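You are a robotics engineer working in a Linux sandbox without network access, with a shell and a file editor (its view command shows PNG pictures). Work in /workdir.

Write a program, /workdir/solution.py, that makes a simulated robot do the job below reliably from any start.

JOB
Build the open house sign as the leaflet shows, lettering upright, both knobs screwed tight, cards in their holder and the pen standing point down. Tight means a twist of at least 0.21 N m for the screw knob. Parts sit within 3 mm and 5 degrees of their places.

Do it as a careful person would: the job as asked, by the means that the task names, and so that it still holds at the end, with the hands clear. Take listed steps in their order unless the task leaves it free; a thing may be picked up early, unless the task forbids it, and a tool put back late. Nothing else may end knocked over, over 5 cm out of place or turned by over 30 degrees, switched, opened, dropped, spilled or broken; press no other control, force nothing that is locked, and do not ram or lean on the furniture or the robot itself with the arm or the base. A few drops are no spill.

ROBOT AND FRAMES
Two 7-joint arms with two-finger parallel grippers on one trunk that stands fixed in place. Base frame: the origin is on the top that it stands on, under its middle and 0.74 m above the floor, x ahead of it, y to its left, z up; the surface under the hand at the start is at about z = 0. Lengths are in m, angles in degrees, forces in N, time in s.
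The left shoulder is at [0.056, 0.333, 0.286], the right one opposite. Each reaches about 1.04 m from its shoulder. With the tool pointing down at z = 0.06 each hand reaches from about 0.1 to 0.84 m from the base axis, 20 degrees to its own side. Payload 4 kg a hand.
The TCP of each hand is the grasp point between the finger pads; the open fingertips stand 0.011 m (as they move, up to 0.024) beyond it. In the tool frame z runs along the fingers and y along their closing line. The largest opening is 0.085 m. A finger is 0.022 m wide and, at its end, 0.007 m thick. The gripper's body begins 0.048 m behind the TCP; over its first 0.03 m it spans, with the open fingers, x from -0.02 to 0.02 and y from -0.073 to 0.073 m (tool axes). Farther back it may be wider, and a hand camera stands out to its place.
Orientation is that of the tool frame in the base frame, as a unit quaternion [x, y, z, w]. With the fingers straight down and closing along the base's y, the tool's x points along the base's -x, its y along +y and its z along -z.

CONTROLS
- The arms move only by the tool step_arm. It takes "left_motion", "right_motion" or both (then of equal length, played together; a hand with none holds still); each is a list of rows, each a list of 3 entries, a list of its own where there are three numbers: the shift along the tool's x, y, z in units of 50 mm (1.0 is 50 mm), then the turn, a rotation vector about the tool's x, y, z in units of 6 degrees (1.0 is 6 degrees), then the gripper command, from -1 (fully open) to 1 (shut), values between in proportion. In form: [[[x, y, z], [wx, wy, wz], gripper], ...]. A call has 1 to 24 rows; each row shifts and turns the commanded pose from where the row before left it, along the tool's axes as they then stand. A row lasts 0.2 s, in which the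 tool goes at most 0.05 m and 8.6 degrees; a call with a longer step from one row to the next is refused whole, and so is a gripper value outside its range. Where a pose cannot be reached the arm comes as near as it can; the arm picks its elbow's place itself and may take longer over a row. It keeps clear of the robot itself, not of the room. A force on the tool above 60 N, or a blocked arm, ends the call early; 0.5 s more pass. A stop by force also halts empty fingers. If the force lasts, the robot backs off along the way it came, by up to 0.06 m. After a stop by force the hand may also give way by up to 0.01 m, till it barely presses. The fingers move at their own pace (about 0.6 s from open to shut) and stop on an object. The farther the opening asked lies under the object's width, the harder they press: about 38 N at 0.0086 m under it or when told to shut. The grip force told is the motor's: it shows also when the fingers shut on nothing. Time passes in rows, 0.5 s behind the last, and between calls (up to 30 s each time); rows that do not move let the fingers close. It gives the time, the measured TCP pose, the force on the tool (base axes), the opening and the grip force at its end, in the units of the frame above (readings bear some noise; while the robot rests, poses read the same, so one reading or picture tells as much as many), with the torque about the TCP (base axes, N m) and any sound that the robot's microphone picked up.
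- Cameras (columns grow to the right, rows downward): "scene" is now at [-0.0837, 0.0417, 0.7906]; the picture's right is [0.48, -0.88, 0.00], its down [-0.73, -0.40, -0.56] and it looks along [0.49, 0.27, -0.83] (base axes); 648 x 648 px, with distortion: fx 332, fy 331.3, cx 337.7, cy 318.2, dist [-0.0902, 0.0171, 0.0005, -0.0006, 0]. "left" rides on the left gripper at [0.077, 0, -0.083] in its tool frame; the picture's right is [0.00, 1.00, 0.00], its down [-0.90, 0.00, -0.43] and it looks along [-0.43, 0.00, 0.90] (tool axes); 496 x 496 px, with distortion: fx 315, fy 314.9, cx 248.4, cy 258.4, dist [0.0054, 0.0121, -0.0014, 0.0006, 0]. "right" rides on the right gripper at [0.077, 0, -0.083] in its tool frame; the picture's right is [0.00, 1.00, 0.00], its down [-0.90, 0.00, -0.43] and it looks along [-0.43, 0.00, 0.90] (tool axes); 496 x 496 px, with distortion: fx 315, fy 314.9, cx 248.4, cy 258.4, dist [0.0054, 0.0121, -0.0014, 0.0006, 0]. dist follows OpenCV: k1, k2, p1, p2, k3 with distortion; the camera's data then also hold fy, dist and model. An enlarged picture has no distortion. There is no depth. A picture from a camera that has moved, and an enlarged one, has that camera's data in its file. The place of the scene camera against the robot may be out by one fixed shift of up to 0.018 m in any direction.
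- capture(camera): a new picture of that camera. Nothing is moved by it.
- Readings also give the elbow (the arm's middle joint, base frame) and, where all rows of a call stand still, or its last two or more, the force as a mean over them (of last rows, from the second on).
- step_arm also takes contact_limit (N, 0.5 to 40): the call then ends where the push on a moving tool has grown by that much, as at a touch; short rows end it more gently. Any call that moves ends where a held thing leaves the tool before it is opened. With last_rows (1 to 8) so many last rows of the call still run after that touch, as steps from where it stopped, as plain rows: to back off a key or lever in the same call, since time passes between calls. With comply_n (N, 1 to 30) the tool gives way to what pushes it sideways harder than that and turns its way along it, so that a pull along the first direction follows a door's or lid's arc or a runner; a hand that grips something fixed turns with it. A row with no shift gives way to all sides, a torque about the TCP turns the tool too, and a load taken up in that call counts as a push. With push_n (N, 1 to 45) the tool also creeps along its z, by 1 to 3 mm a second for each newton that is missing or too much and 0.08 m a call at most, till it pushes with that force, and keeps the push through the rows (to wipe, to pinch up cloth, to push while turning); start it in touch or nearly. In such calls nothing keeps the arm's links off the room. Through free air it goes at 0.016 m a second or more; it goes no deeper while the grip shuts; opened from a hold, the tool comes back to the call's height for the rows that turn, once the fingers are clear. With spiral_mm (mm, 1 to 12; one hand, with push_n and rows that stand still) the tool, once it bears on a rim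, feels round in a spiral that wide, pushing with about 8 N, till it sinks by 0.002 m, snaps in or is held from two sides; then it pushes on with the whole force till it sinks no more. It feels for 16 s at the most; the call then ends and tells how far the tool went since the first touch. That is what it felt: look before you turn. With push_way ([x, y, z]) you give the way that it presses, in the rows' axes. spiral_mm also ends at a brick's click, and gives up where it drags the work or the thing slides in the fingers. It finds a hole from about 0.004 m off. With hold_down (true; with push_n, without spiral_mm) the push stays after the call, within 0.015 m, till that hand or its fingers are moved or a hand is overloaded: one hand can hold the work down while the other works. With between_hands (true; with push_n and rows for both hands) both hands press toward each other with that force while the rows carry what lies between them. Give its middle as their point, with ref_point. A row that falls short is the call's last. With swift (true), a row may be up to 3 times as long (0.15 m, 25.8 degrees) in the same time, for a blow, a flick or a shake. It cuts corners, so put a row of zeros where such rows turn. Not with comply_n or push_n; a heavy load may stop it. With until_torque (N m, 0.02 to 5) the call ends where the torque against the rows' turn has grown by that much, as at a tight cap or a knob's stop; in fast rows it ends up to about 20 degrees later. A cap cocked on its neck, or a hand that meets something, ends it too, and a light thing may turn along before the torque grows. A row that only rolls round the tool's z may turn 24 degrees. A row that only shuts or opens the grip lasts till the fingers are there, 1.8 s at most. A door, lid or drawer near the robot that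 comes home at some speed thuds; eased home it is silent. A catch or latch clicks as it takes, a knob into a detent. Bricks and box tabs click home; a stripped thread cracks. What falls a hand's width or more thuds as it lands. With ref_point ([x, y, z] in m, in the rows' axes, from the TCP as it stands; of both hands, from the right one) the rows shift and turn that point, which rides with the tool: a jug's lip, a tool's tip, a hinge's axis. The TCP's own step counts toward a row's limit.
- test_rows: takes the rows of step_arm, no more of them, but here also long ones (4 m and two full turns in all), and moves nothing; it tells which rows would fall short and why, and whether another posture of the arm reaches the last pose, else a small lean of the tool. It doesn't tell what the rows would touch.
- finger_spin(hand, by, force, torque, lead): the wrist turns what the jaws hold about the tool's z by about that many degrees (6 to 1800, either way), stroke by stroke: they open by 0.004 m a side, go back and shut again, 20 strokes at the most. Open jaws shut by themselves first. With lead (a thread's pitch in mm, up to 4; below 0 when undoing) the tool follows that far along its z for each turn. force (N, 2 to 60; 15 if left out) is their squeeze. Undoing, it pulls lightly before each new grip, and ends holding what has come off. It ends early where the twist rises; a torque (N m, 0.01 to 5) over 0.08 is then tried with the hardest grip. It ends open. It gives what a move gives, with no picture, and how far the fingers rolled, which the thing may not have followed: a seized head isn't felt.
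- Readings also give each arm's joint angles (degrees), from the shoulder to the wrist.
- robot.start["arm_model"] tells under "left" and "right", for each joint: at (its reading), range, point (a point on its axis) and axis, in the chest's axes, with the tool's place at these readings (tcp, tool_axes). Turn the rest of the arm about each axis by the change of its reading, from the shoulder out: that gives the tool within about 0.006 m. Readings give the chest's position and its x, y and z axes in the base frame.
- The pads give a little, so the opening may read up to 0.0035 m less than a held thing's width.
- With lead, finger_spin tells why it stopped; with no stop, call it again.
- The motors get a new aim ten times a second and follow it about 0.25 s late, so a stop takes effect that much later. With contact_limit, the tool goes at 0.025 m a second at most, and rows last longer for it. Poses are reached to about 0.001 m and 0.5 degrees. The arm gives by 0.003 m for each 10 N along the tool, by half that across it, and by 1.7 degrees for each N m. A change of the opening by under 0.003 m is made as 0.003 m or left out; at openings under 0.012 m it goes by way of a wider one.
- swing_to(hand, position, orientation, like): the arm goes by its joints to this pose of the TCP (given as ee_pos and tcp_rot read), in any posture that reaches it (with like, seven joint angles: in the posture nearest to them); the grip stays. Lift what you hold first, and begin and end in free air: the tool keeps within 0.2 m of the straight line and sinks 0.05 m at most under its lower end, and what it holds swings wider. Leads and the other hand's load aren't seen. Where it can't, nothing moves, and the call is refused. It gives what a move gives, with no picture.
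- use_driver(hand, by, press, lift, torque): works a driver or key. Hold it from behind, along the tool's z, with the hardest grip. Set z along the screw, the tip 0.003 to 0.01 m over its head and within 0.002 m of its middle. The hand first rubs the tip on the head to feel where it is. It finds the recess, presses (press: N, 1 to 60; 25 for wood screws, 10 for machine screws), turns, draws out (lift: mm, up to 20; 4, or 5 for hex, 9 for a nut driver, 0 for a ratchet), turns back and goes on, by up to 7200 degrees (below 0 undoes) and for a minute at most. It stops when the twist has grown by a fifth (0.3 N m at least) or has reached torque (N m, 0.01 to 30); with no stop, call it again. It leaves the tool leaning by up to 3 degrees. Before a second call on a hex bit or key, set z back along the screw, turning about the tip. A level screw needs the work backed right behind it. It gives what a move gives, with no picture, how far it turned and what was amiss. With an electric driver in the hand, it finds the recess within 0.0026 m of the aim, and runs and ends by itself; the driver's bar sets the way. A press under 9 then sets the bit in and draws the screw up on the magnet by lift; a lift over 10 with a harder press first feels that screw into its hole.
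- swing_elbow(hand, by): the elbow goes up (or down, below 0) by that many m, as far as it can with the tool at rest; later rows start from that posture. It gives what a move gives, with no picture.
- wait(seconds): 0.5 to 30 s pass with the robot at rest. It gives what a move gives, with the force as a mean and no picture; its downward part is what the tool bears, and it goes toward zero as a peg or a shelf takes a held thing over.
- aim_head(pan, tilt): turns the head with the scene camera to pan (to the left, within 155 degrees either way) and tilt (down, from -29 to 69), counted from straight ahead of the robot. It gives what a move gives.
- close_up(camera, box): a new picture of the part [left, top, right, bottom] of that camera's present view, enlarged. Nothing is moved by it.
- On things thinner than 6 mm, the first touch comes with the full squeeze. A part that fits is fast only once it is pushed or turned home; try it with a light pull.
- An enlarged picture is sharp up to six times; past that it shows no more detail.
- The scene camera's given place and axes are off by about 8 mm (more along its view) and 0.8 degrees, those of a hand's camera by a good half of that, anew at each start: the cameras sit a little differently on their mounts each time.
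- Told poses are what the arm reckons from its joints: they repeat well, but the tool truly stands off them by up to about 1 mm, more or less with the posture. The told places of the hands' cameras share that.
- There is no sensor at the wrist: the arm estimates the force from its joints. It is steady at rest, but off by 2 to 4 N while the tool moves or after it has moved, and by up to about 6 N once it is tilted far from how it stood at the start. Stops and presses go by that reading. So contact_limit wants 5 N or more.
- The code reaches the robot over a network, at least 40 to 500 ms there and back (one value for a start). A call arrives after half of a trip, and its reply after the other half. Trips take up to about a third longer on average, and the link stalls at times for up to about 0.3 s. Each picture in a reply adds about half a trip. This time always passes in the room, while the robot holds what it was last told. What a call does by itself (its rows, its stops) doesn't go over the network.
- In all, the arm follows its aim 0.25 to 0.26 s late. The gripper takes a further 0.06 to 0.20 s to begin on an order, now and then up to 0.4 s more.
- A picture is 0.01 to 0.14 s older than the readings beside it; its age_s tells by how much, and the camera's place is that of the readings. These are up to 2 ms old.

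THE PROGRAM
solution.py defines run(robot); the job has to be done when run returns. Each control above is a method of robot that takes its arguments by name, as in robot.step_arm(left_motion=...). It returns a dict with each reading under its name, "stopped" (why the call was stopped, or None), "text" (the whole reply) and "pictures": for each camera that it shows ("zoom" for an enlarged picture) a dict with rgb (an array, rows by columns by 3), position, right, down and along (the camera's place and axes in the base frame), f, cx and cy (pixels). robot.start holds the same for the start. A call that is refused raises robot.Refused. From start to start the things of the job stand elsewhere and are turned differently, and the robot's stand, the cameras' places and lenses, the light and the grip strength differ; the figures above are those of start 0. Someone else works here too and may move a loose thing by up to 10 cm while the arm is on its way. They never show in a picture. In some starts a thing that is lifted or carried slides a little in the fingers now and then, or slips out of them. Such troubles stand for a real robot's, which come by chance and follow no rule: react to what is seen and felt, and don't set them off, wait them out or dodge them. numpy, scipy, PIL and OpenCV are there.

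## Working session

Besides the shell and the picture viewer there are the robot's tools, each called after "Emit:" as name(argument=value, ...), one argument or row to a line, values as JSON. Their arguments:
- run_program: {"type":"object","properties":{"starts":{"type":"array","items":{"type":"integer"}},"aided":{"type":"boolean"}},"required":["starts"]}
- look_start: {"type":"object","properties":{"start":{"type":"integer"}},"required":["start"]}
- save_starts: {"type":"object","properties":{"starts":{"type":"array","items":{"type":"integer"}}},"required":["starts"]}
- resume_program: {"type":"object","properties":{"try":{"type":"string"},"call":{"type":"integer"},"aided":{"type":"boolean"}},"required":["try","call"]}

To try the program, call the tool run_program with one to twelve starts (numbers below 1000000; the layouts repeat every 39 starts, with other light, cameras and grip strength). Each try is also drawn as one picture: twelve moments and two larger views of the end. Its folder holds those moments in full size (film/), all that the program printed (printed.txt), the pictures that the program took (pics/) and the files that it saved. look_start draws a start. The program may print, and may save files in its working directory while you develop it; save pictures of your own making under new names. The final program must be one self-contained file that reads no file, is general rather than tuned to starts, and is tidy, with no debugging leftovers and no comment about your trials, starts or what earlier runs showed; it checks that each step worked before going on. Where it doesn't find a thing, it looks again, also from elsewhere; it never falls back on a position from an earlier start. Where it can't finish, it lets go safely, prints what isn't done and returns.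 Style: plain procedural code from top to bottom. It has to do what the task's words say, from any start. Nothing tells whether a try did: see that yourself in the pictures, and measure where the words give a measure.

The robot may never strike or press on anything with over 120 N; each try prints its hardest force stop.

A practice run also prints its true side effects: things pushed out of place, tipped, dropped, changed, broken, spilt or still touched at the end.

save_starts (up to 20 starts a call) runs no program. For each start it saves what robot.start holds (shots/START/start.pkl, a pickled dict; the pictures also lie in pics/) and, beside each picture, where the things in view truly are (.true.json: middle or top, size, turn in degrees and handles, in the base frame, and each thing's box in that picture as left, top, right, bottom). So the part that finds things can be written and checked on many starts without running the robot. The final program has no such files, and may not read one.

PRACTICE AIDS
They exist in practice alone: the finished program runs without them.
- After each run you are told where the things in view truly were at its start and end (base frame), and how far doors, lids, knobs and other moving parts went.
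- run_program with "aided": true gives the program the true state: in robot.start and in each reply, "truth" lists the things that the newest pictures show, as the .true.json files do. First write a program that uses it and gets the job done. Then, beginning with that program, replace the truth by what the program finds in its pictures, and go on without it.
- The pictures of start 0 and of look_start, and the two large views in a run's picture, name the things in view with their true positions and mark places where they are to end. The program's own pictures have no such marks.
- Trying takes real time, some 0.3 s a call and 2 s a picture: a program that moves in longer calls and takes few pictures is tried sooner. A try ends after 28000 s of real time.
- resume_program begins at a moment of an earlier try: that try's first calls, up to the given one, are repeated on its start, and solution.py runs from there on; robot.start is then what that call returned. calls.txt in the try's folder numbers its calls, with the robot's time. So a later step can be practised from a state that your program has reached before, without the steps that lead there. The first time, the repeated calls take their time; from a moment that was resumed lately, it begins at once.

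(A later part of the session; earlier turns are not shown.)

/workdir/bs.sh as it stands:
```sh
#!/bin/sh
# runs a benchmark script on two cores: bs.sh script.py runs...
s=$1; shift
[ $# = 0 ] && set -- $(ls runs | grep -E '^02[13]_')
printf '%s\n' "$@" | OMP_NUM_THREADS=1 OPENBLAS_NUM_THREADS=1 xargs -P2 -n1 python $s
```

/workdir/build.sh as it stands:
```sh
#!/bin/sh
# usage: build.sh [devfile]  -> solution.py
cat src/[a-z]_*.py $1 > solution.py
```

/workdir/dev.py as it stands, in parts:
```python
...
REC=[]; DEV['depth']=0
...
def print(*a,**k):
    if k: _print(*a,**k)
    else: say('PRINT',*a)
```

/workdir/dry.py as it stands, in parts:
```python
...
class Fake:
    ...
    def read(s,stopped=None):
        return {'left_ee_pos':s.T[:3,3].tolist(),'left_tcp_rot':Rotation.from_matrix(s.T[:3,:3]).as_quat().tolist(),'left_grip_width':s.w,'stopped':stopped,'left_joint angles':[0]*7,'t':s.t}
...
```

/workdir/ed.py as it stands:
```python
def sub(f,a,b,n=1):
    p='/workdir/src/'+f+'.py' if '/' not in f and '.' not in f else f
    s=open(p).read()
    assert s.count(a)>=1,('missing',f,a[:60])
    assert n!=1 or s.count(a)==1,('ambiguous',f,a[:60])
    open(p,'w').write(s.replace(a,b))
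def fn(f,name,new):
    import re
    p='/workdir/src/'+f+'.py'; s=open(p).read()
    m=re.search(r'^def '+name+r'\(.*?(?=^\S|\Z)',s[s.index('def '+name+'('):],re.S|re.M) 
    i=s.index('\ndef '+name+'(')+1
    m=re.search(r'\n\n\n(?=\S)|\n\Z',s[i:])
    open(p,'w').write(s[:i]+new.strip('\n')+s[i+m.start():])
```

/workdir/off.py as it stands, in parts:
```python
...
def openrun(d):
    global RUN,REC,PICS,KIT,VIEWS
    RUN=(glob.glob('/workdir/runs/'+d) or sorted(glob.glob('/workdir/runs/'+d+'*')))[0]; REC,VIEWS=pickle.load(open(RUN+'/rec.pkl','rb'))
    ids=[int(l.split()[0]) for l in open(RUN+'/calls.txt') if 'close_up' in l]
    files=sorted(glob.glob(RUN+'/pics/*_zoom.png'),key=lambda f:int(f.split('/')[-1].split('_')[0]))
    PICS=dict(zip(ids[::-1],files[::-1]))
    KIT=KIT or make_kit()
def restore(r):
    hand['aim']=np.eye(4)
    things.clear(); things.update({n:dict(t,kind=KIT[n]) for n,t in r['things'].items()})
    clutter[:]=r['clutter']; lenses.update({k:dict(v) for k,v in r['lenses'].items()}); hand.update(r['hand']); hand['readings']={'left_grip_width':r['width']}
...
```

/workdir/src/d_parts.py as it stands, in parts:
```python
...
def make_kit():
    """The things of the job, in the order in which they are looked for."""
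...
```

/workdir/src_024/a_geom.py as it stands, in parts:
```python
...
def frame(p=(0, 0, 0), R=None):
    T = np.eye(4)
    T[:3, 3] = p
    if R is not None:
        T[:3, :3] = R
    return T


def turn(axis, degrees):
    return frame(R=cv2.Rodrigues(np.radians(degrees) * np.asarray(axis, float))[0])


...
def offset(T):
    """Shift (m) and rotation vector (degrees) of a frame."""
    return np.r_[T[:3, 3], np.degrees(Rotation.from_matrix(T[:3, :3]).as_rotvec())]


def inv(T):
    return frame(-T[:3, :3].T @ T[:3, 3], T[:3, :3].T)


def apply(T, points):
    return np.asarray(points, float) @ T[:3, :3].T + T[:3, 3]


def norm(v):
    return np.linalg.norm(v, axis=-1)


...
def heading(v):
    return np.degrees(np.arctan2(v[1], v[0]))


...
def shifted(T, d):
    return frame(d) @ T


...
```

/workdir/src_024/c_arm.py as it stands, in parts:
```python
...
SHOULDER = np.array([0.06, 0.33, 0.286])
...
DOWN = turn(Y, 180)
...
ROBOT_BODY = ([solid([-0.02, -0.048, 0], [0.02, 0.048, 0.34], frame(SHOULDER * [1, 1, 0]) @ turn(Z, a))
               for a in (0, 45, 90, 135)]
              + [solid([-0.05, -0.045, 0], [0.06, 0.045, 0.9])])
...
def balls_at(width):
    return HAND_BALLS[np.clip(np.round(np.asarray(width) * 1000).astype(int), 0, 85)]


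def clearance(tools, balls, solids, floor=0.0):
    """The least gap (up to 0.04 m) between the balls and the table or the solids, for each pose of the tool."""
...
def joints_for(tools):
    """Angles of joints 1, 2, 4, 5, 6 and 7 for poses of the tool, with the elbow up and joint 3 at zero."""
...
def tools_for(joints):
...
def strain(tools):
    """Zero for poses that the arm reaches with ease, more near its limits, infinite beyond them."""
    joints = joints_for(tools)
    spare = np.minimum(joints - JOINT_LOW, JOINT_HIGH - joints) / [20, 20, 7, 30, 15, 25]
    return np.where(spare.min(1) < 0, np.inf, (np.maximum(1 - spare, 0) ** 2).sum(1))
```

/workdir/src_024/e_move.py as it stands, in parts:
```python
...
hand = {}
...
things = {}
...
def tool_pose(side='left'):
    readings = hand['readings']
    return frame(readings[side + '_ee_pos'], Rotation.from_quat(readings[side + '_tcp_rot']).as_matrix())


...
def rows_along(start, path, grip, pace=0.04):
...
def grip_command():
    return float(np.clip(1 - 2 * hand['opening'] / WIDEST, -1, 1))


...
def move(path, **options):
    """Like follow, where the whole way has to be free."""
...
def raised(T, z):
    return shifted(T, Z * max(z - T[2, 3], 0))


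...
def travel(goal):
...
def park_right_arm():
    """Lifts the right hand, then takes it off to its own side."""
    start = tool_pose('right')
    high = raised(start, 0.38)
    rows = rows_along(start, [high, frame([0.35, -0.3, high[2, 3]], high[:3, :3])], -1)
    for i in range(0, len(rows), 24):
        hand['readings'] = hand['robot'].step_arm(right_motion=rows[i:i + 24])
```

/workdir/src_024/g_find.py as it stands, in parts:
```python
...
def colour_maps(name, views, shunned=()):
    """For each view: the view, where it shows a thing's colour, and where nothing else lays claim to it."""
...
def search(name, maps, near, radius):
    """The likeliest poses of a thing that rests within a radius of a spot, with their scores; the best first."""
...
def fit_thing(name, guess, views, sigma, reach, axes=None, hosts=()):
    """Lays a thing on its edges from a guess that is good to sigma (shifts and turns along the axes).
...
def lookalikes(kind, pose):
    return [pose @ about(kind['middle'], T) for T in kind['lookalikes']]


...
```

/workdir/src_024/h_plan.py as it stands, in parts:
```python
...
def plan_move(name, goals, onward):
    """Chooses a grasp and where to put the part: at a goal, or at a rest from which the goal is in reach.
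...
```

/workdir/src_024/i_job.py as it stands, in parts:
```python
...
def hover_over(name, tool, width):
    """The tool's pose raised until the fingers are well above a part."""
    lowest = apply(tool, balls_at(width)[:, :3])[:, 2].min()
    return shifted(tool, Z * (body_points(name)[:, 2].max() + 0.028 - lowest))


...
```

View /workdir/a.png

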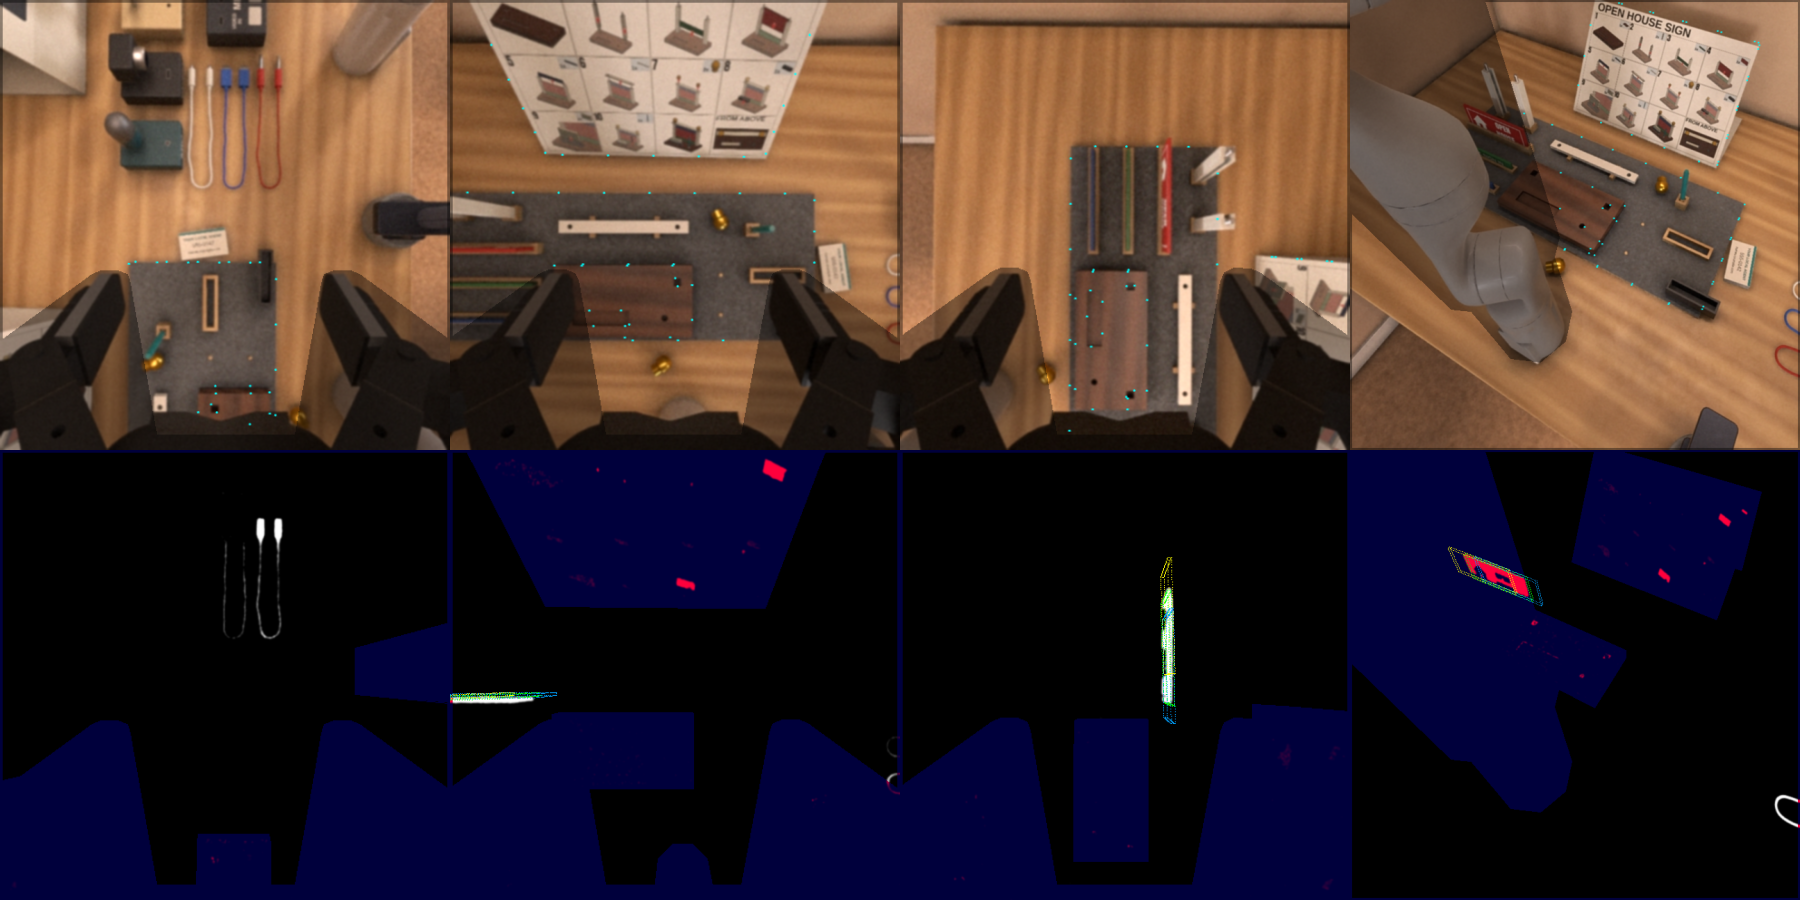

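```bash
cd /workdir && python - <<'E'
exec(open('ed.py').read())
fn('g_find','spot','''
def spot(name, views, near, radius, shunned=()):
    """Finds a thing roughly in pictures from afar. Tells whether it was found."""
    kind = things[name]['kind']
    things[name].update(pose=None, sure=False)
    found = search(name, colour_maps(name, views, shunned), near, radius)
    fits = [(merit, fit_thing(name, guess, views, [0.005, 0.005, 0, 0, 0, 3], 0.006))
            for merit, pose in found[:6] if merit > max(0.5 * found[0][0], 0.12)
            for guess in (lookalikes(kind, pose) if name == 'base' else [pose])]
    if fits:
        things[name]['pose'] = max(fits, key=lambda each: 1.5 * each[0] + each[1]['score'])[1]['pose']
    return bool(fits)
''')
E
./bs.sh sv.py $(ls runs | grep ^024); ./bs.sh bs2.py | grep base
```

```text
024_start40 base 0.6 leaf 15.9/31 red  3.9 gree 0.2 blue 0.4 pen 0.6 rail 0.9 post 0.6 post 0.6 knob 1.4 knob 7.8 hold 7.1 card 0.9
/024_start0 base 1.0 leaf 25.4/31 red  4.6 gree 1.2 blue 4.6 pen 1.8 rail 0.5 post 1.8 post 1.2 knob 4.7 knob 4.4 hold 8.2 card 1.4
024_start41 base 0.9 leaf 15.7/31 red  6.4 gree 2.3 blue 2.3 pen 0.8 rail 1.5 post 0.3 post 0.8 knob 3.9 knob 3.8 hold 1.7 card 3.1
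024_start51 base 0.8 leaf 23.4/31 red  8.0 gree 3.8 blue 3.2 pen 0.6 rail 1.4 post 1.7 post 2.5 knob 2.1 knob 4.2 hold 5.6 card 0.9
024_start54 base 0.7 leaf 17.0/31 red  1.2 gree 1.2 blue 1.6 pen 0.1 rail 1.0 post 1.6 post 0.9 knob 5.3 knob 7.5 hold 6.4/-25 card 5.2
024_start55 base 0.7 leaf 21.6/31 red  6.2 gree 1.1 blue 1.5 pen 0.9 rail 0.4 post 0.1 post 1.4 knob 5.3 knob 7.5 hold 7.8/-16 card 0.8
024_start59 base 1.1 leaf 18.7/31 red  4.9 gree 2.9 blue 5.2 pen 0.3 rail 0.5 post 1.3 post 1.0 knob 5.2 knob 6.6 hold 0.9 card 0.6
024_start64 base 0.6 leaf 25.7/31 red  1.4 gree 0.9 blue 3.7 pen 0.6 rail 0.2 post 0.4 post 0.6 knob 6.6 knob 4.9 hold 5.9 card 7.6/-10
024_start66 base 0.6 leaf 20.3/31 red  3.4 gree 0.9 blue 1.4 pen 0.9 rail 0.4 post 1.0 post 1.4 knob 5.2 knob 5.5 hold 6.5 card 1.6
024_start67 base 0.6 leaf 22.3/31 red  10.3 gree 2.2 blue 2.7 pen 1.5 rail 0.6 post 0.9 post 0.6 knob 4.9 knob 6.0 hold 3.8 card 1.0
/024_start7 base 0.6 leaf 24.1/31 red  4.5 gree 0.9 blue 1.0 pen 0.9 rail 1.8 post 0.3 post 1.2 knob 4.2 knob 4.3 hold 0.5 card 0.8
024_start72 base 0.6 leaf 14.1/31 red  5.6 gree 1.7 blue 2.5 pen 0.6 rail 0.4 post 0.7 post 1.2 knob 5.4 knob 3.7 hold 5.2 card 1.0
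/021_start0  base ? red  3.7 gree 2.6 blue 4.5 pen 1.5 rail 0.6 post 0.7 post 0.8 knob 4.6 knob 4.2 hold 7.5 card 1.2
/021_start3  base ? red  7.2 gree 3.4 blue 0.7 pen 0.5 rail 0.3 post 0.3 post 3.1 knob 5.3 knob 3.7 hold 4.9 card 0.5
/021_start4  base ? red  8.6 gree 4.4 blue 0.4 pen 0.1 rail 0.6 post 1.4 post 1.2 knob 5.7 knob 5.2 hold 2.1 card 0.6
/021_start6  base ? red  6.3 gree 2.0 blue 2.0 pen 0.3 rail 0.2 post 2.2 post 1.1 knob 3.8 knob 5.7 hold 0.5 card 0.6
/023_start0  base 0.7 red  3.2 gree 2.8 blue 4.6 pen 1.5 rail 0.8 post 1.0 post 1.0 knob 6.0 knob 3.8 hold 6.9 card 1.2
023_start40  base 0.7 red  6.2 gree 1.4 blue 1.4 pen 0.3 rail 0.9 post 0.8 post 0.9 knob 1.2 knob 7.6 hold 7.1 card 0.7
023_start41  base 0.7 red  6.7 gree 0.9 blue 1.5 pen 0.6 rail 0.6 post 0.4 post 0.4 knob 4.3 knob 3.9 hold 4.0 card 4.1
023_start51  base 0.3 red  6.9 gree 4.3 blue 1.1 pen 0.5 rail 0.4 post 1.1 post 1.2 knob 2.0 knob 3.9 hold 5.9 card 0.6
023_start54  base 0.6 red  7.0 gree 0.8 blue 0.8 pen 0.4 rail 0.6 post 0.4 post 0.9 knob 5.3 knob 8.1 hold 6.8/-25 card 5.5
023_start55  base 0.9 red  5.9 gree 1.8 blue 1.4 pen 1.0 rail 1.0 post 1.3 post 1.2 knob 5.0 knob 5.9 hold 7.6/-16 card 0.7
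023_start59  base 0.3 red  5.2 gree 0.1 blue 0.5 pen 1.0 rail 0.5 post 0.7 post 1.3 knob 8.0 knob 4.5 hold 1.0 card 1.0
023_start64  base 0.6 red  6.7 gree 2.4 blue 3.8 pen 1.0 rail 0.7 post 0.5 post 1.0 knob 4.9 knob 8.1 hold 319.2 card 7.7/-10
023_start66  base 0.4 red  3.7 gree 1.4 blue 3.0 pen 0.6 rail 0.3 post 0.4 post 0.5 knob 4.8 knob 6.9 hold 5.5 card 0.9
023_start67  base 0.4 red  0.5 gree 2.6 blue 3.6 pen 0.8 rail 0.5 post 0.9 post 0.6 knob 3.8 knob 6.2 hold 0.2 card 0.6
/023_start7  base 0.5 red  0.7 gree 1.7 blue 1.4 pen 0.3 rail 0.6 post 0.4 post 0.6 knob 5.2 knob 3.7 hold 0.4 card 0.6
023_start72  base 0.3 red  5.9 gree 3.6 blue 0.7 pen 0.4 rail 0.2 post 0.4 post 0.6 knob 5.7 knob 3.9 hold 4.6 card 0.9
```

```bash
cd /workdir && ./lg 024_start40 95 182; grep -n swing runs/024_start40/log.txt | head -5; echo ======; ./lg 024_start51 498 540;  grep swing runs/024_start51/log.txt | tail -3
```

```text
 95 194.7 fit first knob pic 95 n 1 sh 0.87 p 0.90 (0.4537 0.1211 0.0227 y-149.9 t90.0) err[-0.3 -0.9 -0.3] T[y121 t90] 
 95 194.7 plan first knob cost 0.8 tool (0.445 0.116 0.039 lean 38 cam 30) grasp [ 0. 16.5 28.4] to [0.456, 0.28, 0.008] t0 0.0s
 99 200.6 grip 0.000 -> 0.0297 39.9
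107 213.3 fit first knob pic 106 n 1 sh 0.71 p 0.82 (0.4562 0.2803 0.0550 y60.0 t0.1) err[ 0.2 0.3 -0. ] T[y-168 t0] 
107 213.3 load moved [ 0.9 0. 0.1 0. 0. -0. ] host shift [0. 0. 0. 0. 0. 0.] w 0.0297
110 216.8 stop: step_arm contact F [-0.1, -2.4, 1.7] w 0.0297
111 219.4 lowered short 0.1 feel [0. 0. 0.] off [-0.79 -0.15] (0.463 0.294 0.037 lean 53 cam 60) F [-0.3, -2.6, 1.2]
112 220.5 grip 0.039 -> 0.0387 0.0
116 223.3 fit first knob pic 115 n 1 sh 0.69 p 0.89 (0.4560 0.2801 0.0267 y90.0 t0.0) err[ 1. 0.1 -0.3] T[y-168 t0] 
116 223.3 === bring second knob
116 223.3 plan second knob cost 22.8 tool (0.154 0.331 0.031 lean 38 cam -58) grasp [ 0. 16.5 15.6] to [0.44, 0.111, 0.023] t90 3.7s
120 238.7 stop: step_arm stopped in row 3 (left hand): the arm was blocked (arm near the robot's body) F [-0.3, -0.3, -1.2] w 0.0423
121 241.5 TROUBLE in move : the arm was stopped: stopped in row 3 (left hand): the arm was blocked (arm near the robot's body); the commanded pose is now the measured one
122 242.7 PRINT the arm was stopped: stopped in row 3 (left hand): the arm was blocked (arm near the robot's body); the commanded pose is now the measured one; trying aga
133 256.3 fit second knob pic 128 n 3 sh 1.02 p 0.94 (0.1522 0.3341 0.0147 y122.5 t90.0) err[ 0.2 -0.9 -0.3] T[y-147 t90] 
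133 256.3 plan second knob cost 22.8 tool (0.154 0.332 0.031 lean 38 cam -58) grasp [ 0. 16.5 15.6] to [0.44, 0.111, 0.023] t90 3.6s
136 268.2 stop: step_arm stopped in row 4 (left hand): the arm was blocked (arm near the robot's body) F [-2.0, -2.2, -1.2] w 0.0423
137 270.7 TROUBLE in move : the arm was stopped: stopped in row 4 (left hand): the arm was blocked (arm near the robot's body); the commanded pose is now the measured one
138 271.9 PRINT the arm was stopped: stopped in row 4 (left hand): the arm was blocked (arm near the robot's body); the commanded pose is now the measured one; trying aga
149 285.8 fit second knob pic 144 n 3 sh 0.95 p 0.94 (0.1525 0.3341 0.0147 y122.7 t90.0) err[ 0.5 -0.9 -0.3] T[y-147 t90] 
149 285.8 plan second knob cost 22.8 tool (0.154 0.332 0.031 lean 37 cam -57) grasp [ 0. 16.5 15.6] to [0.44, 0.111, 0.023] t90 3.9s
152 299.9 TROUBLE in move : the arm fell short of its aim
153 301.1 PRINT the arm fell short of its aim; trying again
163 313.8 fit second knob pic 159 n 3 sh 1.03 p 0.95 (0.1525 0.3343 0.0147 y122.4 t90.0) err[ 0.5 -0.7 -0.3] T[y-147 t90] 
163 313.8 plan second knob cost 22.9 tool (0.154 0.332 0.031 lean 38 cam -57) grasp [ 0. 16.5 15.6] to [0.44, 0.111, 0.023] t90 3.9s
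166 327.9 TROUBLE in move : the arm fell short of its aim
167 329.1 PRINT the arm fell short of its aim; trying again
177 342.0 fit second knob pic 173 n 3 sh 0.98 p 0.94 (0.1526 0.3342 0.0147 y122.4 t90.0) err[ 0.6 -0.8 -0.3] T[y-147 t90] 
177 342.0 plan second knob cost 22.8 tool (0.154 0.332 0.031 lean 38 cam -58) grasp [ 0. 16.5 15.6] to [0.472, 0.129, 0.023] t90 3.4s
180 355.6 TROUBLE in move : the arm fell short of its aim
181 356.8 PRINT the arm fell short of its aim; trying again
1:  6  20.4    swing [-4.7, -2.5, -30.6, 89.2, -24.3, 81.9, 65.2] -> [22.3, -2.8, -5.3, 89.9, -23.0, 81.2, 63.6]
8: 16  40.8    swing [-44.3, -1.2, 25.6, 88.2, 22.6, 80.3, -61.5] -> [-44.1, -1.2, 25.5, 88.2, 22.7, 80.3, -61.6]
22: 29  75.0    swing [-69.4, 24.5, -22.6, 110.9, -8.5, 65.4, 142.0] -> [-52.3, 22.5, 0.4, 111.6, -16.4, 67.6, 152.0]
43: 53 120.8    swing [11.9, 0.5, 30.0, 140.9, -4.2, 52.7, -9.0] -> [12.0, 0.5, 29.9, 141.0, -4.1, 52.6, -9.1]
52: 59 130.2    swing [20.9, 35.3, 23.5, 87.0, -16.9, 65.2, -23.0] -> [6.6, 34.1, 0.5, 86.7, -3.3, 62.9, -34.6]
======
498 1121.0 fit holder pic 497 n 1 sh 0.93 p 0.80 (0.2643 0.3816 0.0520 y-89.7 t6.5) err[-0.7 -0.4 -0. ] T[y-90 t7] amiss 0.24
498 1121.0 load moved [-2.4 -0.3 -0.2 -0.2 6.5 0.1] host shift [ 0.5 -0.1 0. 0. 0. 0. ] w 0.0261
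501 1127.5 stop: step_arm contact F [0.3, -0.3, -0.7] w 0.0261
502 1130.1 lowered short 0.4 feel [0. 0. 0.] off [ 0.01 -0.31] (0.265 0.429 0.062 lean 52 cam 90) F [0.4, -0.4, -0.7]
503 1131.2 grip 0.035 -> 0.0348 0.1
507 1134.1 fit holder pic 506 n 5 sh 0.83 p 0.60 (0.2642 0.3802 0.0404 y-89.9 t0.1) err[-0.8 0.2 -0.6] T[y-90 t0] 
507 1134.1 in place holder [ -0.5 0. 0. -0.1 1. 179.9]
507 1134.1 === bring cards
507 1134.1 plan cards cost 6.9 tool (0.413 -0.024 0.068 lean 38 cam -107) grasp [ 0. 48. 60.] to [0.264, 0.38, 0.031] t0 0.3s
512 1149.9 TROUBLE in move : the arm fell short of its aim
513 1151.0 PRINT the arm fell short of its aim; trying again
521 1160.5 fit cards pic 517 n 3 sh 0.80 p 0.97 (0.4269 0.0218 0.0335 y-106.9 t0.0) err[-0.1 -0.2 -0.5] T[y-107 t0] 
521 1160.5 plan cards cost 7.0 tool (0.413 -0.024 0.063 lean 37 cam 73) grasp [ 0. 48. 55.] to [0.264, 0.38, 0.031] t0 0.3s
525 1172.3 fit cards pic 525 n 1 sh 0.94 p 0.93 (0.4262 0.0216 0.0335 y-106.9 t0.0) err[-0.8 -0.4 -0.5] T[y-107 t0] 
525 1172.3 plan cards cost 2.5 tool (0.412 -0.024 0.063 lean 37 cam 73) grasp [ 0. 48. 55.] to [0.264, 0.38, 0.031] t0 0.2s
529 1177.9 grip 0.000 -> 0.0139 41.1
531 1180.0 TROUBLE in move : the arm fell short of its aim
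532 1181.2 PRINT the arm fell short of its aim; trying again
533 1182.3 TROUBLE in move : the arm fell short of its aim
534 1183.4 PRINT the arm fell short of its aim; trying again
535 1184.5 TROUBLE in move : the arm fell short of its aim
536 1185.7 PRINT the arm fell short of its aim; trying again
537 1186.8 TROUBLE in move : the arm fell short of its aim
538 1187.9 PRINT the arm fell short of its aim; trying again
539 1189.0 TROUBLE in move : the arm fell short of its aim
540 1190.2 PRINT the arm fell short of its aim; trying again
493 1113.7    swing [-21.6, 17.2, 49.3, 109.7, -24.5, 103.8, -11.2] -> [-58.6, 13.9, 1.2, 108.3, -20.9, 98.2, -25.3]
511 1147.1    swing [52.8, 46.9, -21.6, 49.1, 40.3, 115.1, 43.0] -> [60.2, 45.3, -1.1, 49.2, 28.6, 111.2, 49.9]
523 1168.5    swing [80.2, 60.3, 42.9, 68.1, -4.9, 82.0, -119.5] -> [61.7, 55.2, 2.2, 66.9, 24.6, 85.9, -141.1]
```

View /workdir/runs/024_start40/film.png

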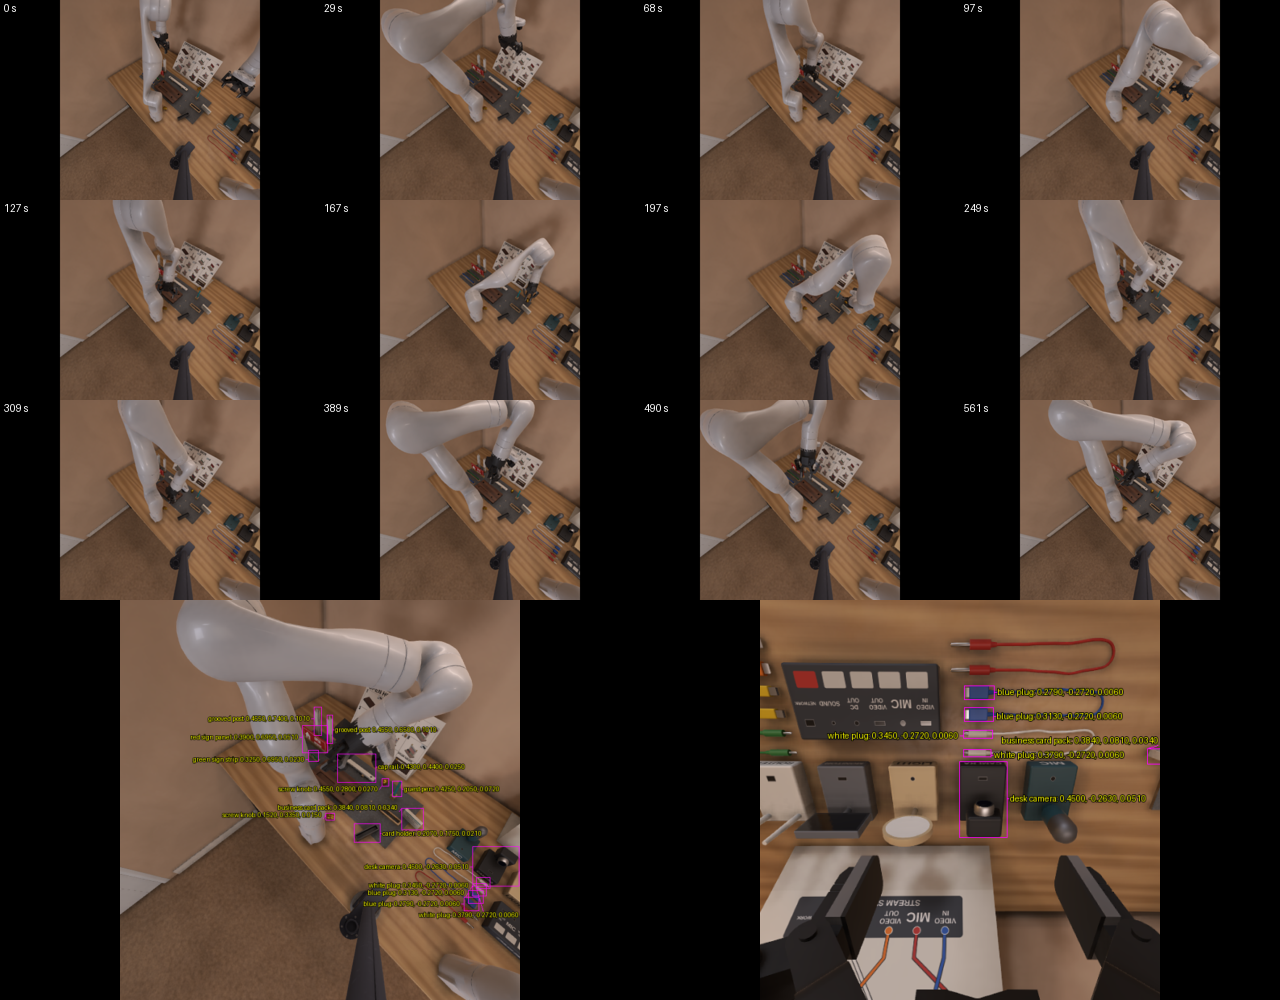

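```bash
cd /workdir && ls runs/024_start40; sed -n '118,122p;150,153p' runs/024_start40/calls.txt | cut -c1-400; echo; sed -n '510,514p;528,534p' runs/024_start51/calls.txt | cut -c1-400; python - <<'E'
exec(open('off.py').read())
for run,call in (('024_start40',116),('024_start51',507),('024_start51',525)):
    openrun(run)
    r=[r for r in REC if r['what']=='plan' and r['call']==call][0]; restore(r)
    p=plan_move(r['name'],r['goals'],{}); T=p['tool']; print(run,T[:3,3],T[:3,2],T[:3,0])
    for dz in (0,.03,.06,.1,.15): print(dz,joints_for(shifted(T,dz*Z)[None])[0].round(1),clearance(shifted(T,dz*Z)[None],balls_at(p['opening']),ROBOT_BODY))
    print('hover',hover_over(r['name'],T,p['width'])[:3,3])
E
```

```text
calls.txt
end.pkl
film
film.png
first.pkl
log.txt
pics
printed.txt
rec.pkl
solution.py
118 235.9 s step_arm
119 238.7 s swing_to
120 240.3 s step_arm
121 241.5 s wait
122 242.7 s wait
150 293.7 s step_arm
151 298.0 s step_arm
152 299.9 s step_arm
153 301.1 s wait

510 1147.1 s step_arm
511 1148.8 s swing_to
512 1149.9 s step_arm
513 1151.0 s wait
514 1152.6 s step_arm
528 1176.7 s step_arm
529 1177.9 s step_arm
530 1179.1 s step_arm
531 1180.0 s step_arm
532 1181.2 s wait
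533 1182.3 s step_arm
534 1183.4 s wait
024_start40 [0.154 0.331 0.031] [-0.326  0.514 -0.793] [ 0.425 -0.67  -0.609]
0 [ 44.6  44.1 143.8  16.1  29.8  -3.6] [0.007]
0.03 [ 44.6  37.2 143.7  13.3  36.6  -0.3] [0.011]
0.06 [ 44.6  30.4 142.9  11.4  44.    2.2] [0.011]
0.1 [ 44.6  21.8 140.9   9.7  54.5   4.7] [0.011]
0.15 [ 44.6  12.3 137.1   8.6  67.6   7.2] [0.011]
hover [0.154 0.331 0.083]
024_start51 [ 0.413 -0.024  0.068] [ 0.177  0.583 -0.793] [-0.23  -0.759 -0.609]
0 [63.1 59.  68.  25.1 82.7 33.8] [0.04]
0.03 [63.1 56.4 67.5 25.  85.6 35.2] [0.04]
0.06 [63.1 54.1 66.4 24.9 88.7 36.6] [0.04]
0.1 [63.1 51.2 64.4 24.9 93.1 38.6] [0.04]
0.15 [63.1 48.3 60.7 25.2 99.1 41.5] [0.04]
hover [ 0.413 -0.024  0.113]
024_start51 [ 0.412 -0.024  0.063] [ 0.177  0.582 -0.793] [0.231 0.759 0.609]
0 [  63.2   59.4   68.2   25.1   82.2 -146.5] [0.037]
0.03 [  63.2   56.8   67.7   25.    85.1 -145.1] [0.04]
0.06 [  63.2   54.4   66.7   24.9   88.1 -143.7] [0.04]
0.1 [  63.2   51.5   64.8   24.9   92.5 -141.7] [0.04]
0.15 [  63.2   48.6   61.2   25.2   98.4 -138.9] [0.04]
hover [ 0.412 -0.024  0.113]
```

```bash
cd /workdir && cat > dev_guard.py <<'E'
import pickle
def run(robot):
    hand.update(robot=robot, readings=robot.start, opening=0.043, load=None)
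    hand['aim'], hand['way out'] = tool_pose(), []
    for name, kind in make_kit().items():
        things[name] = dict(kind=kind, pose=None, rack=[], goals=[], doubts=0.0, sure=False, moved=False, tight=False, done=False)
    park_right_arm(); print(hand['readings']['stopped'],hand['readings']['right_ee_pos'],hand['readings']['right_elbow'],hand['readings']['right_joint angles'])
    move([raised(hand['aim'], 0.42)])
    travel(frame([0.36,0.33,0.25])@DOWN@turn(Z,180))
    rng=np.random.default_rng(1); out=[]
    while len(out)<500:
        foot=len(out)<350
        a=rng.uniform(-75,60) if foot else rng.uniform(20,110); r=rng.uniform(0.07,0.17)
        p=(SHOULDER*[1,1,0] if foot else 0*X)+apply(turn(Z,a),r*X)+Z*rng.uniform(.03,.1)
        T=frame(p)@turn(Z,rng.uniform(0,360))@turn(Y,rng.uniform(-55,55))@DOWN
        if strain(T[None])[0]==np.inf: continue
        c=clearance(T[None],balls_at(0.043),ROBOT_BODY,-1)[0]
        if not 0<c<0.04: continue
        j=np.linspace(joints_for(hand['aim'][None])[0],joints_for(T[None])[0],13)[1:]
        rows=[]; s=hand['aim']
        for g in tools_for(j):
            d=offset(inv(s)@g); rows.append([(d[:3]/.05).tolist(),(d[3:]/6).tolist(),grip_command()]); s=g
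        try: t=robot.test_rows(left_motion=rows)['text']
        except robot.Refused as e: t='REFUSED '+str(e)
        out.append((T,c,t))
    pickle.dump(out,open('guard.pkl','wb'))
    robot.aim_head(pan=-50,tilt=35); robot.capture(camera='scene')
E
python - <<'E'
exec(open('/workdir/ed.py').read())
sub('e_move',"""    high = raised(start, 0.38)
    rows = rows_along(start, [high, frame([0.35, -0.3, high[2, 3]], high[:3, :3])], -1)""","""    high = raised(start, 0.42)
    rows = rows_along(start, [high, frame([0.42, -0.25, 0.42], high[:3, :3]), frame([0.3, -0.58, 0.42], high[:3, :3])], -1)""")
E
./build.sh dev_guard.py
```

```text
(no output)
```

Emit:
run_program(
  starts=[40],
  aided=true,
)

```text
start 40: the program ran to its end; ended at 112 s after 506 calls; force stops 0; side effects: none; picture: runs/025_start40/film.png
truly, at the start (base frame, m): grooved post middle [0.455, 0.74, 0.101], turned -90.0 degrees; grooved post middle [0.455, 0.65, 0.101], turned 90.0 degrees; green sign strip middle [0.325, 0.695, 0.023], turned -90.0 degrees; red sign panel middle [0.39, 0.695, 0.051], turned -90.0 degrees; blue sign strip middle [0.26, 0.695, 0.023], turned -90.0 degrees; cap rail middle [0.43, 0.44, 0.025], turned -90.0 degrees; card holder middle [0.207, 0.175, 0.021], turned -19.0 degrees; business card pack middle [0.384, 0.081, 0.034], turned 83.0 degrees; guest pen middle [0.425, 0.205, 0.072], turned -90.0 degrees; screw knob middle [0.152, 0.335, 0.015], turned -147.0 degrees; screw knob middle [0.532, 0.254, 0.019], turned -3.0 degrees; sign parts board middle [0.355, 0.44, 0.017], turned -90.0 degrees; sign base middle [0.295, 0.44, 0.021], turned -90.0 degrees; studio microphone middle [0.45, -0.138, 0.069], turned -90.0 degrees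; sign leaflet middle [0.654, 0.427, 0.133], turned -91.0 degrees; white lead middle [0.362, -0.153, 0.003]
truly, at the end (base frame, m): grooved post middle [0.455, 0.74, 0.101], turned -90.0 degrees; grooved post middle [0.455, 0.65, 0.101], turned 90.0 degrees; green sign strip middle [0.325, 0.695, 0.023], turned -90.0 degrees; red sign panel middle [0.39, 0.695, 0.051], turned -90.0 degrees; blue sign strip middle [0.26, 0.695, 0.023], turned -90.0 degrees; cap rail middle [0.43, 0.44, 0.025], turned -90.0 degrees; business card pack middle [0.384, 0.081, 0.034], turned 83.0 degrees; guest pen middle [0.425, 0.205, 0.072], turned -90.0 degrees; screw knob middle [0.532, 0.254, 0.019], turned -3.0 degrees; sign base middle [0.295, 0.44, 0.021], turned -90.0 degrees; sign parts board middle [0.355, 0.44, 0.017], turned -90.0 degrees; sign leaflet middle [0.654, 0.427, 0.133], turned -91.0 degrees
None [0.3005, -0.5795, 0.4208] [0.016, -0.6082, 0.5989] [-96.0, 42.7, -113.9, 79.5, 42.6, 113.8, 175.2]
```

```bash
cd /workdir && python - <<'E'
exec(open('off.py').read())
import collections,re
out=pickle.load(open('runs/025_start40/guard.pkl','rb'))
C=collections.Counter(re.sub(r'[-\d.]+','#',t)[:260] for T,c,t in out)
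for k,v in C.most_common(6): print(v,k)
for lab,part in (('foot',out[:350]),('mast',out[350:])):
    print(lab)
    for lo in np.arange(0,.04,.004):
        s=[('short' in t and 'no row' not in t.lower()) for T,c,t in part if lo<=c<lo+.004]; print('  %.0f mm n %d bad %d'%(lo*1e3,len(s),sum(s)))
E
ls runs/025_start40/pics | tail -3
```

```text
453 every row is in reach
25 left hand would fall short: row # (row #: the arm would meet the robot's body; short by # m and # degrees; no clear posture reaches the last pose from here)
22 left hand would fall short: row # (row #: the arm would meet the robot's body; short by # m and # degrees; no clear posture reaches the last pose from here; it does with the tool turned by [#, #, #] degrees about the base axes)
foot
  0 mm n 33 bad 25
  4 mm n 36 bad 19
  8 mm n 34 bad 3
  12 mm n 29 bad 0
  16 mm n 29 bad 0
  20 mm n 38 bad 0
  24 mm n 35 bad 0
  28 mm n 31 bad 0
  32 mm n 37 bad 0
  36 mm n 48 bad 0
mast
  0 mm n 25 bad 0
  4 mm n 25 bad 0
  8 mm n 22 bad 0
  12 mm n 13 bad 0
  16 mm n 13 bad 0
  20 mm n 12 bad 0
  24 mm n 11 bad 0
  28 mm n 15 bad 0
  32 mm n 7 bad 0
  36 mm n 7 bad 0
000_scene.png
527_scene.json
527_scene.png
```

```bash
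cd /workdir && python - <<'E'
exec(open('off.py').read())
out=pickle.load(open('runs/025_start40/guard.pkl','rb'))[:350]
Ts=np.array([o[0] for o in out]); bad=np.array(['short' in o[2] for o in out])
res=[]
for w in (0.02,0.043,0.06,0.085):
  b=balls_at(w); C=b[:,:3]@Ts[:,:3,:3].transpose(0,2,1)+Ts[:,None,:3,3]
  for x in (0.054,0.056,0.058,0.06,0.062):
    for y in (0.327,0.33,0.333,0.336):
        d=(norm(C[...,:2]-[x,y])-b[:,3]).min(1)
        res.append((((d<d[bad].max())&~bad).sum(),w,x,y,d[bad].max(),d[~bad].min()))
for r in sorted(res)[:5]: print(r)
b=balls_at(.043); C=b[:,:3]@Ts[:,:3,:3].transpose(0,2,1)+Ts[:,None,:3,3]; D=norm(C[...,:2]-[.06,.33])-b[:,3]; d=D.min(1); k=D.argmin(1)
for i in np.argsort(d):
    if (bad[i] and d[i]>.054) or (not bad[i] and d[i]<.053): print('bad' if bad[i] else 'ok ','%.4f'%d[i],b[k[i]].round(3),'z %.3f'%C[i,k[i],2],'az %.0f'%heading(C[i,k[i],:2]-[.06,.33]))
E
```

```text
(np.int64(29), 0.043, 0.062, 0.333, np.float64(0.05787371265834064), np.float64(0.052416259825939227))
(np.int64(32), 0.043, 0.062, 0.33, np.float64(0.05784089199533411), np.float64(0.05038161279986713))
(np.int64(33), 0.043, 0.06, 0.33, np.float64(0.05984075595492286), np.float64(0.05095286874350224))
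(np.int64(34), 0.043, 0.058, 0.33, np.float64(0.061840627705724016), np.float64(0.05125665060092884))
(np.int64(34), 0.043, 0.06, 0.333, np.float64(0.05987260956518846), np.float64(0.053874712348793805))
ok  0.0510 [-0.011  0.022  0.022  0.   ] z 0.081 az -82
ok  0.0515 [-0.011  0.028  0.022  0.   ] z 0.076 az -57
ok  0.0519 [-0.011  0.028  0.022  0.   ] z 0.058 az -40
ok  0.0526 [-0.011  0.028  0.022  0.   ] z 0.041 az -60
bad 0.0541 [ 0.    -0.047 -0.03   0.008] z 0.099 az -15
bad 0.0545 [-0.011  0.028  0.022  0.   ] z 0.047 az -15
bad 0.0546 [-0.011  0.022  0.022  0.   ] z 0.073 az -14
bad 0.0549 [-0.003 -0.03   0.011  0.005] z 0.058 az -39
bad 0.0549 [-0.011 -0.028  0.022  0.   ] z 0.042 az 36
bad 0.0550 [-0.011  0.022  0.022  0.   ] z 0.033 az 39
bad 0.0553 [-0.011 -0.028  0.022  0.   ] z 0.057 az -0
bad 0.0554 [-0.011  0.028  0.022  0.   ] z 0.057 az 15
bad 0.0557 [-0.003  0.03   0.011  0.005] z 0.079 az 49
bad 0.0560 [-0.011 -0.028  0.022  0.   ] z 0.083 az 42
bad 0.0563 [-0.011 -0.028  0.022  0.   ] z 0.079 az 25
bad 0.0567 [-0.011  0.028  0.022  0.   ] z 0.062 az 31
bad 0.0567 [-0.011  0.028  0.022  0.   ] z 0.041 az 51
bad 0.0572 [ 0.    -0.047 -0.03   0.008] z 0.084 az -31
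bad 0.0584 [-0.011 -0.028  0.022  0.   ] z 0.050 az 30
bad 0.0598 [ 0.     0.047 -0.03   0.008] z 0.090 az 1
```

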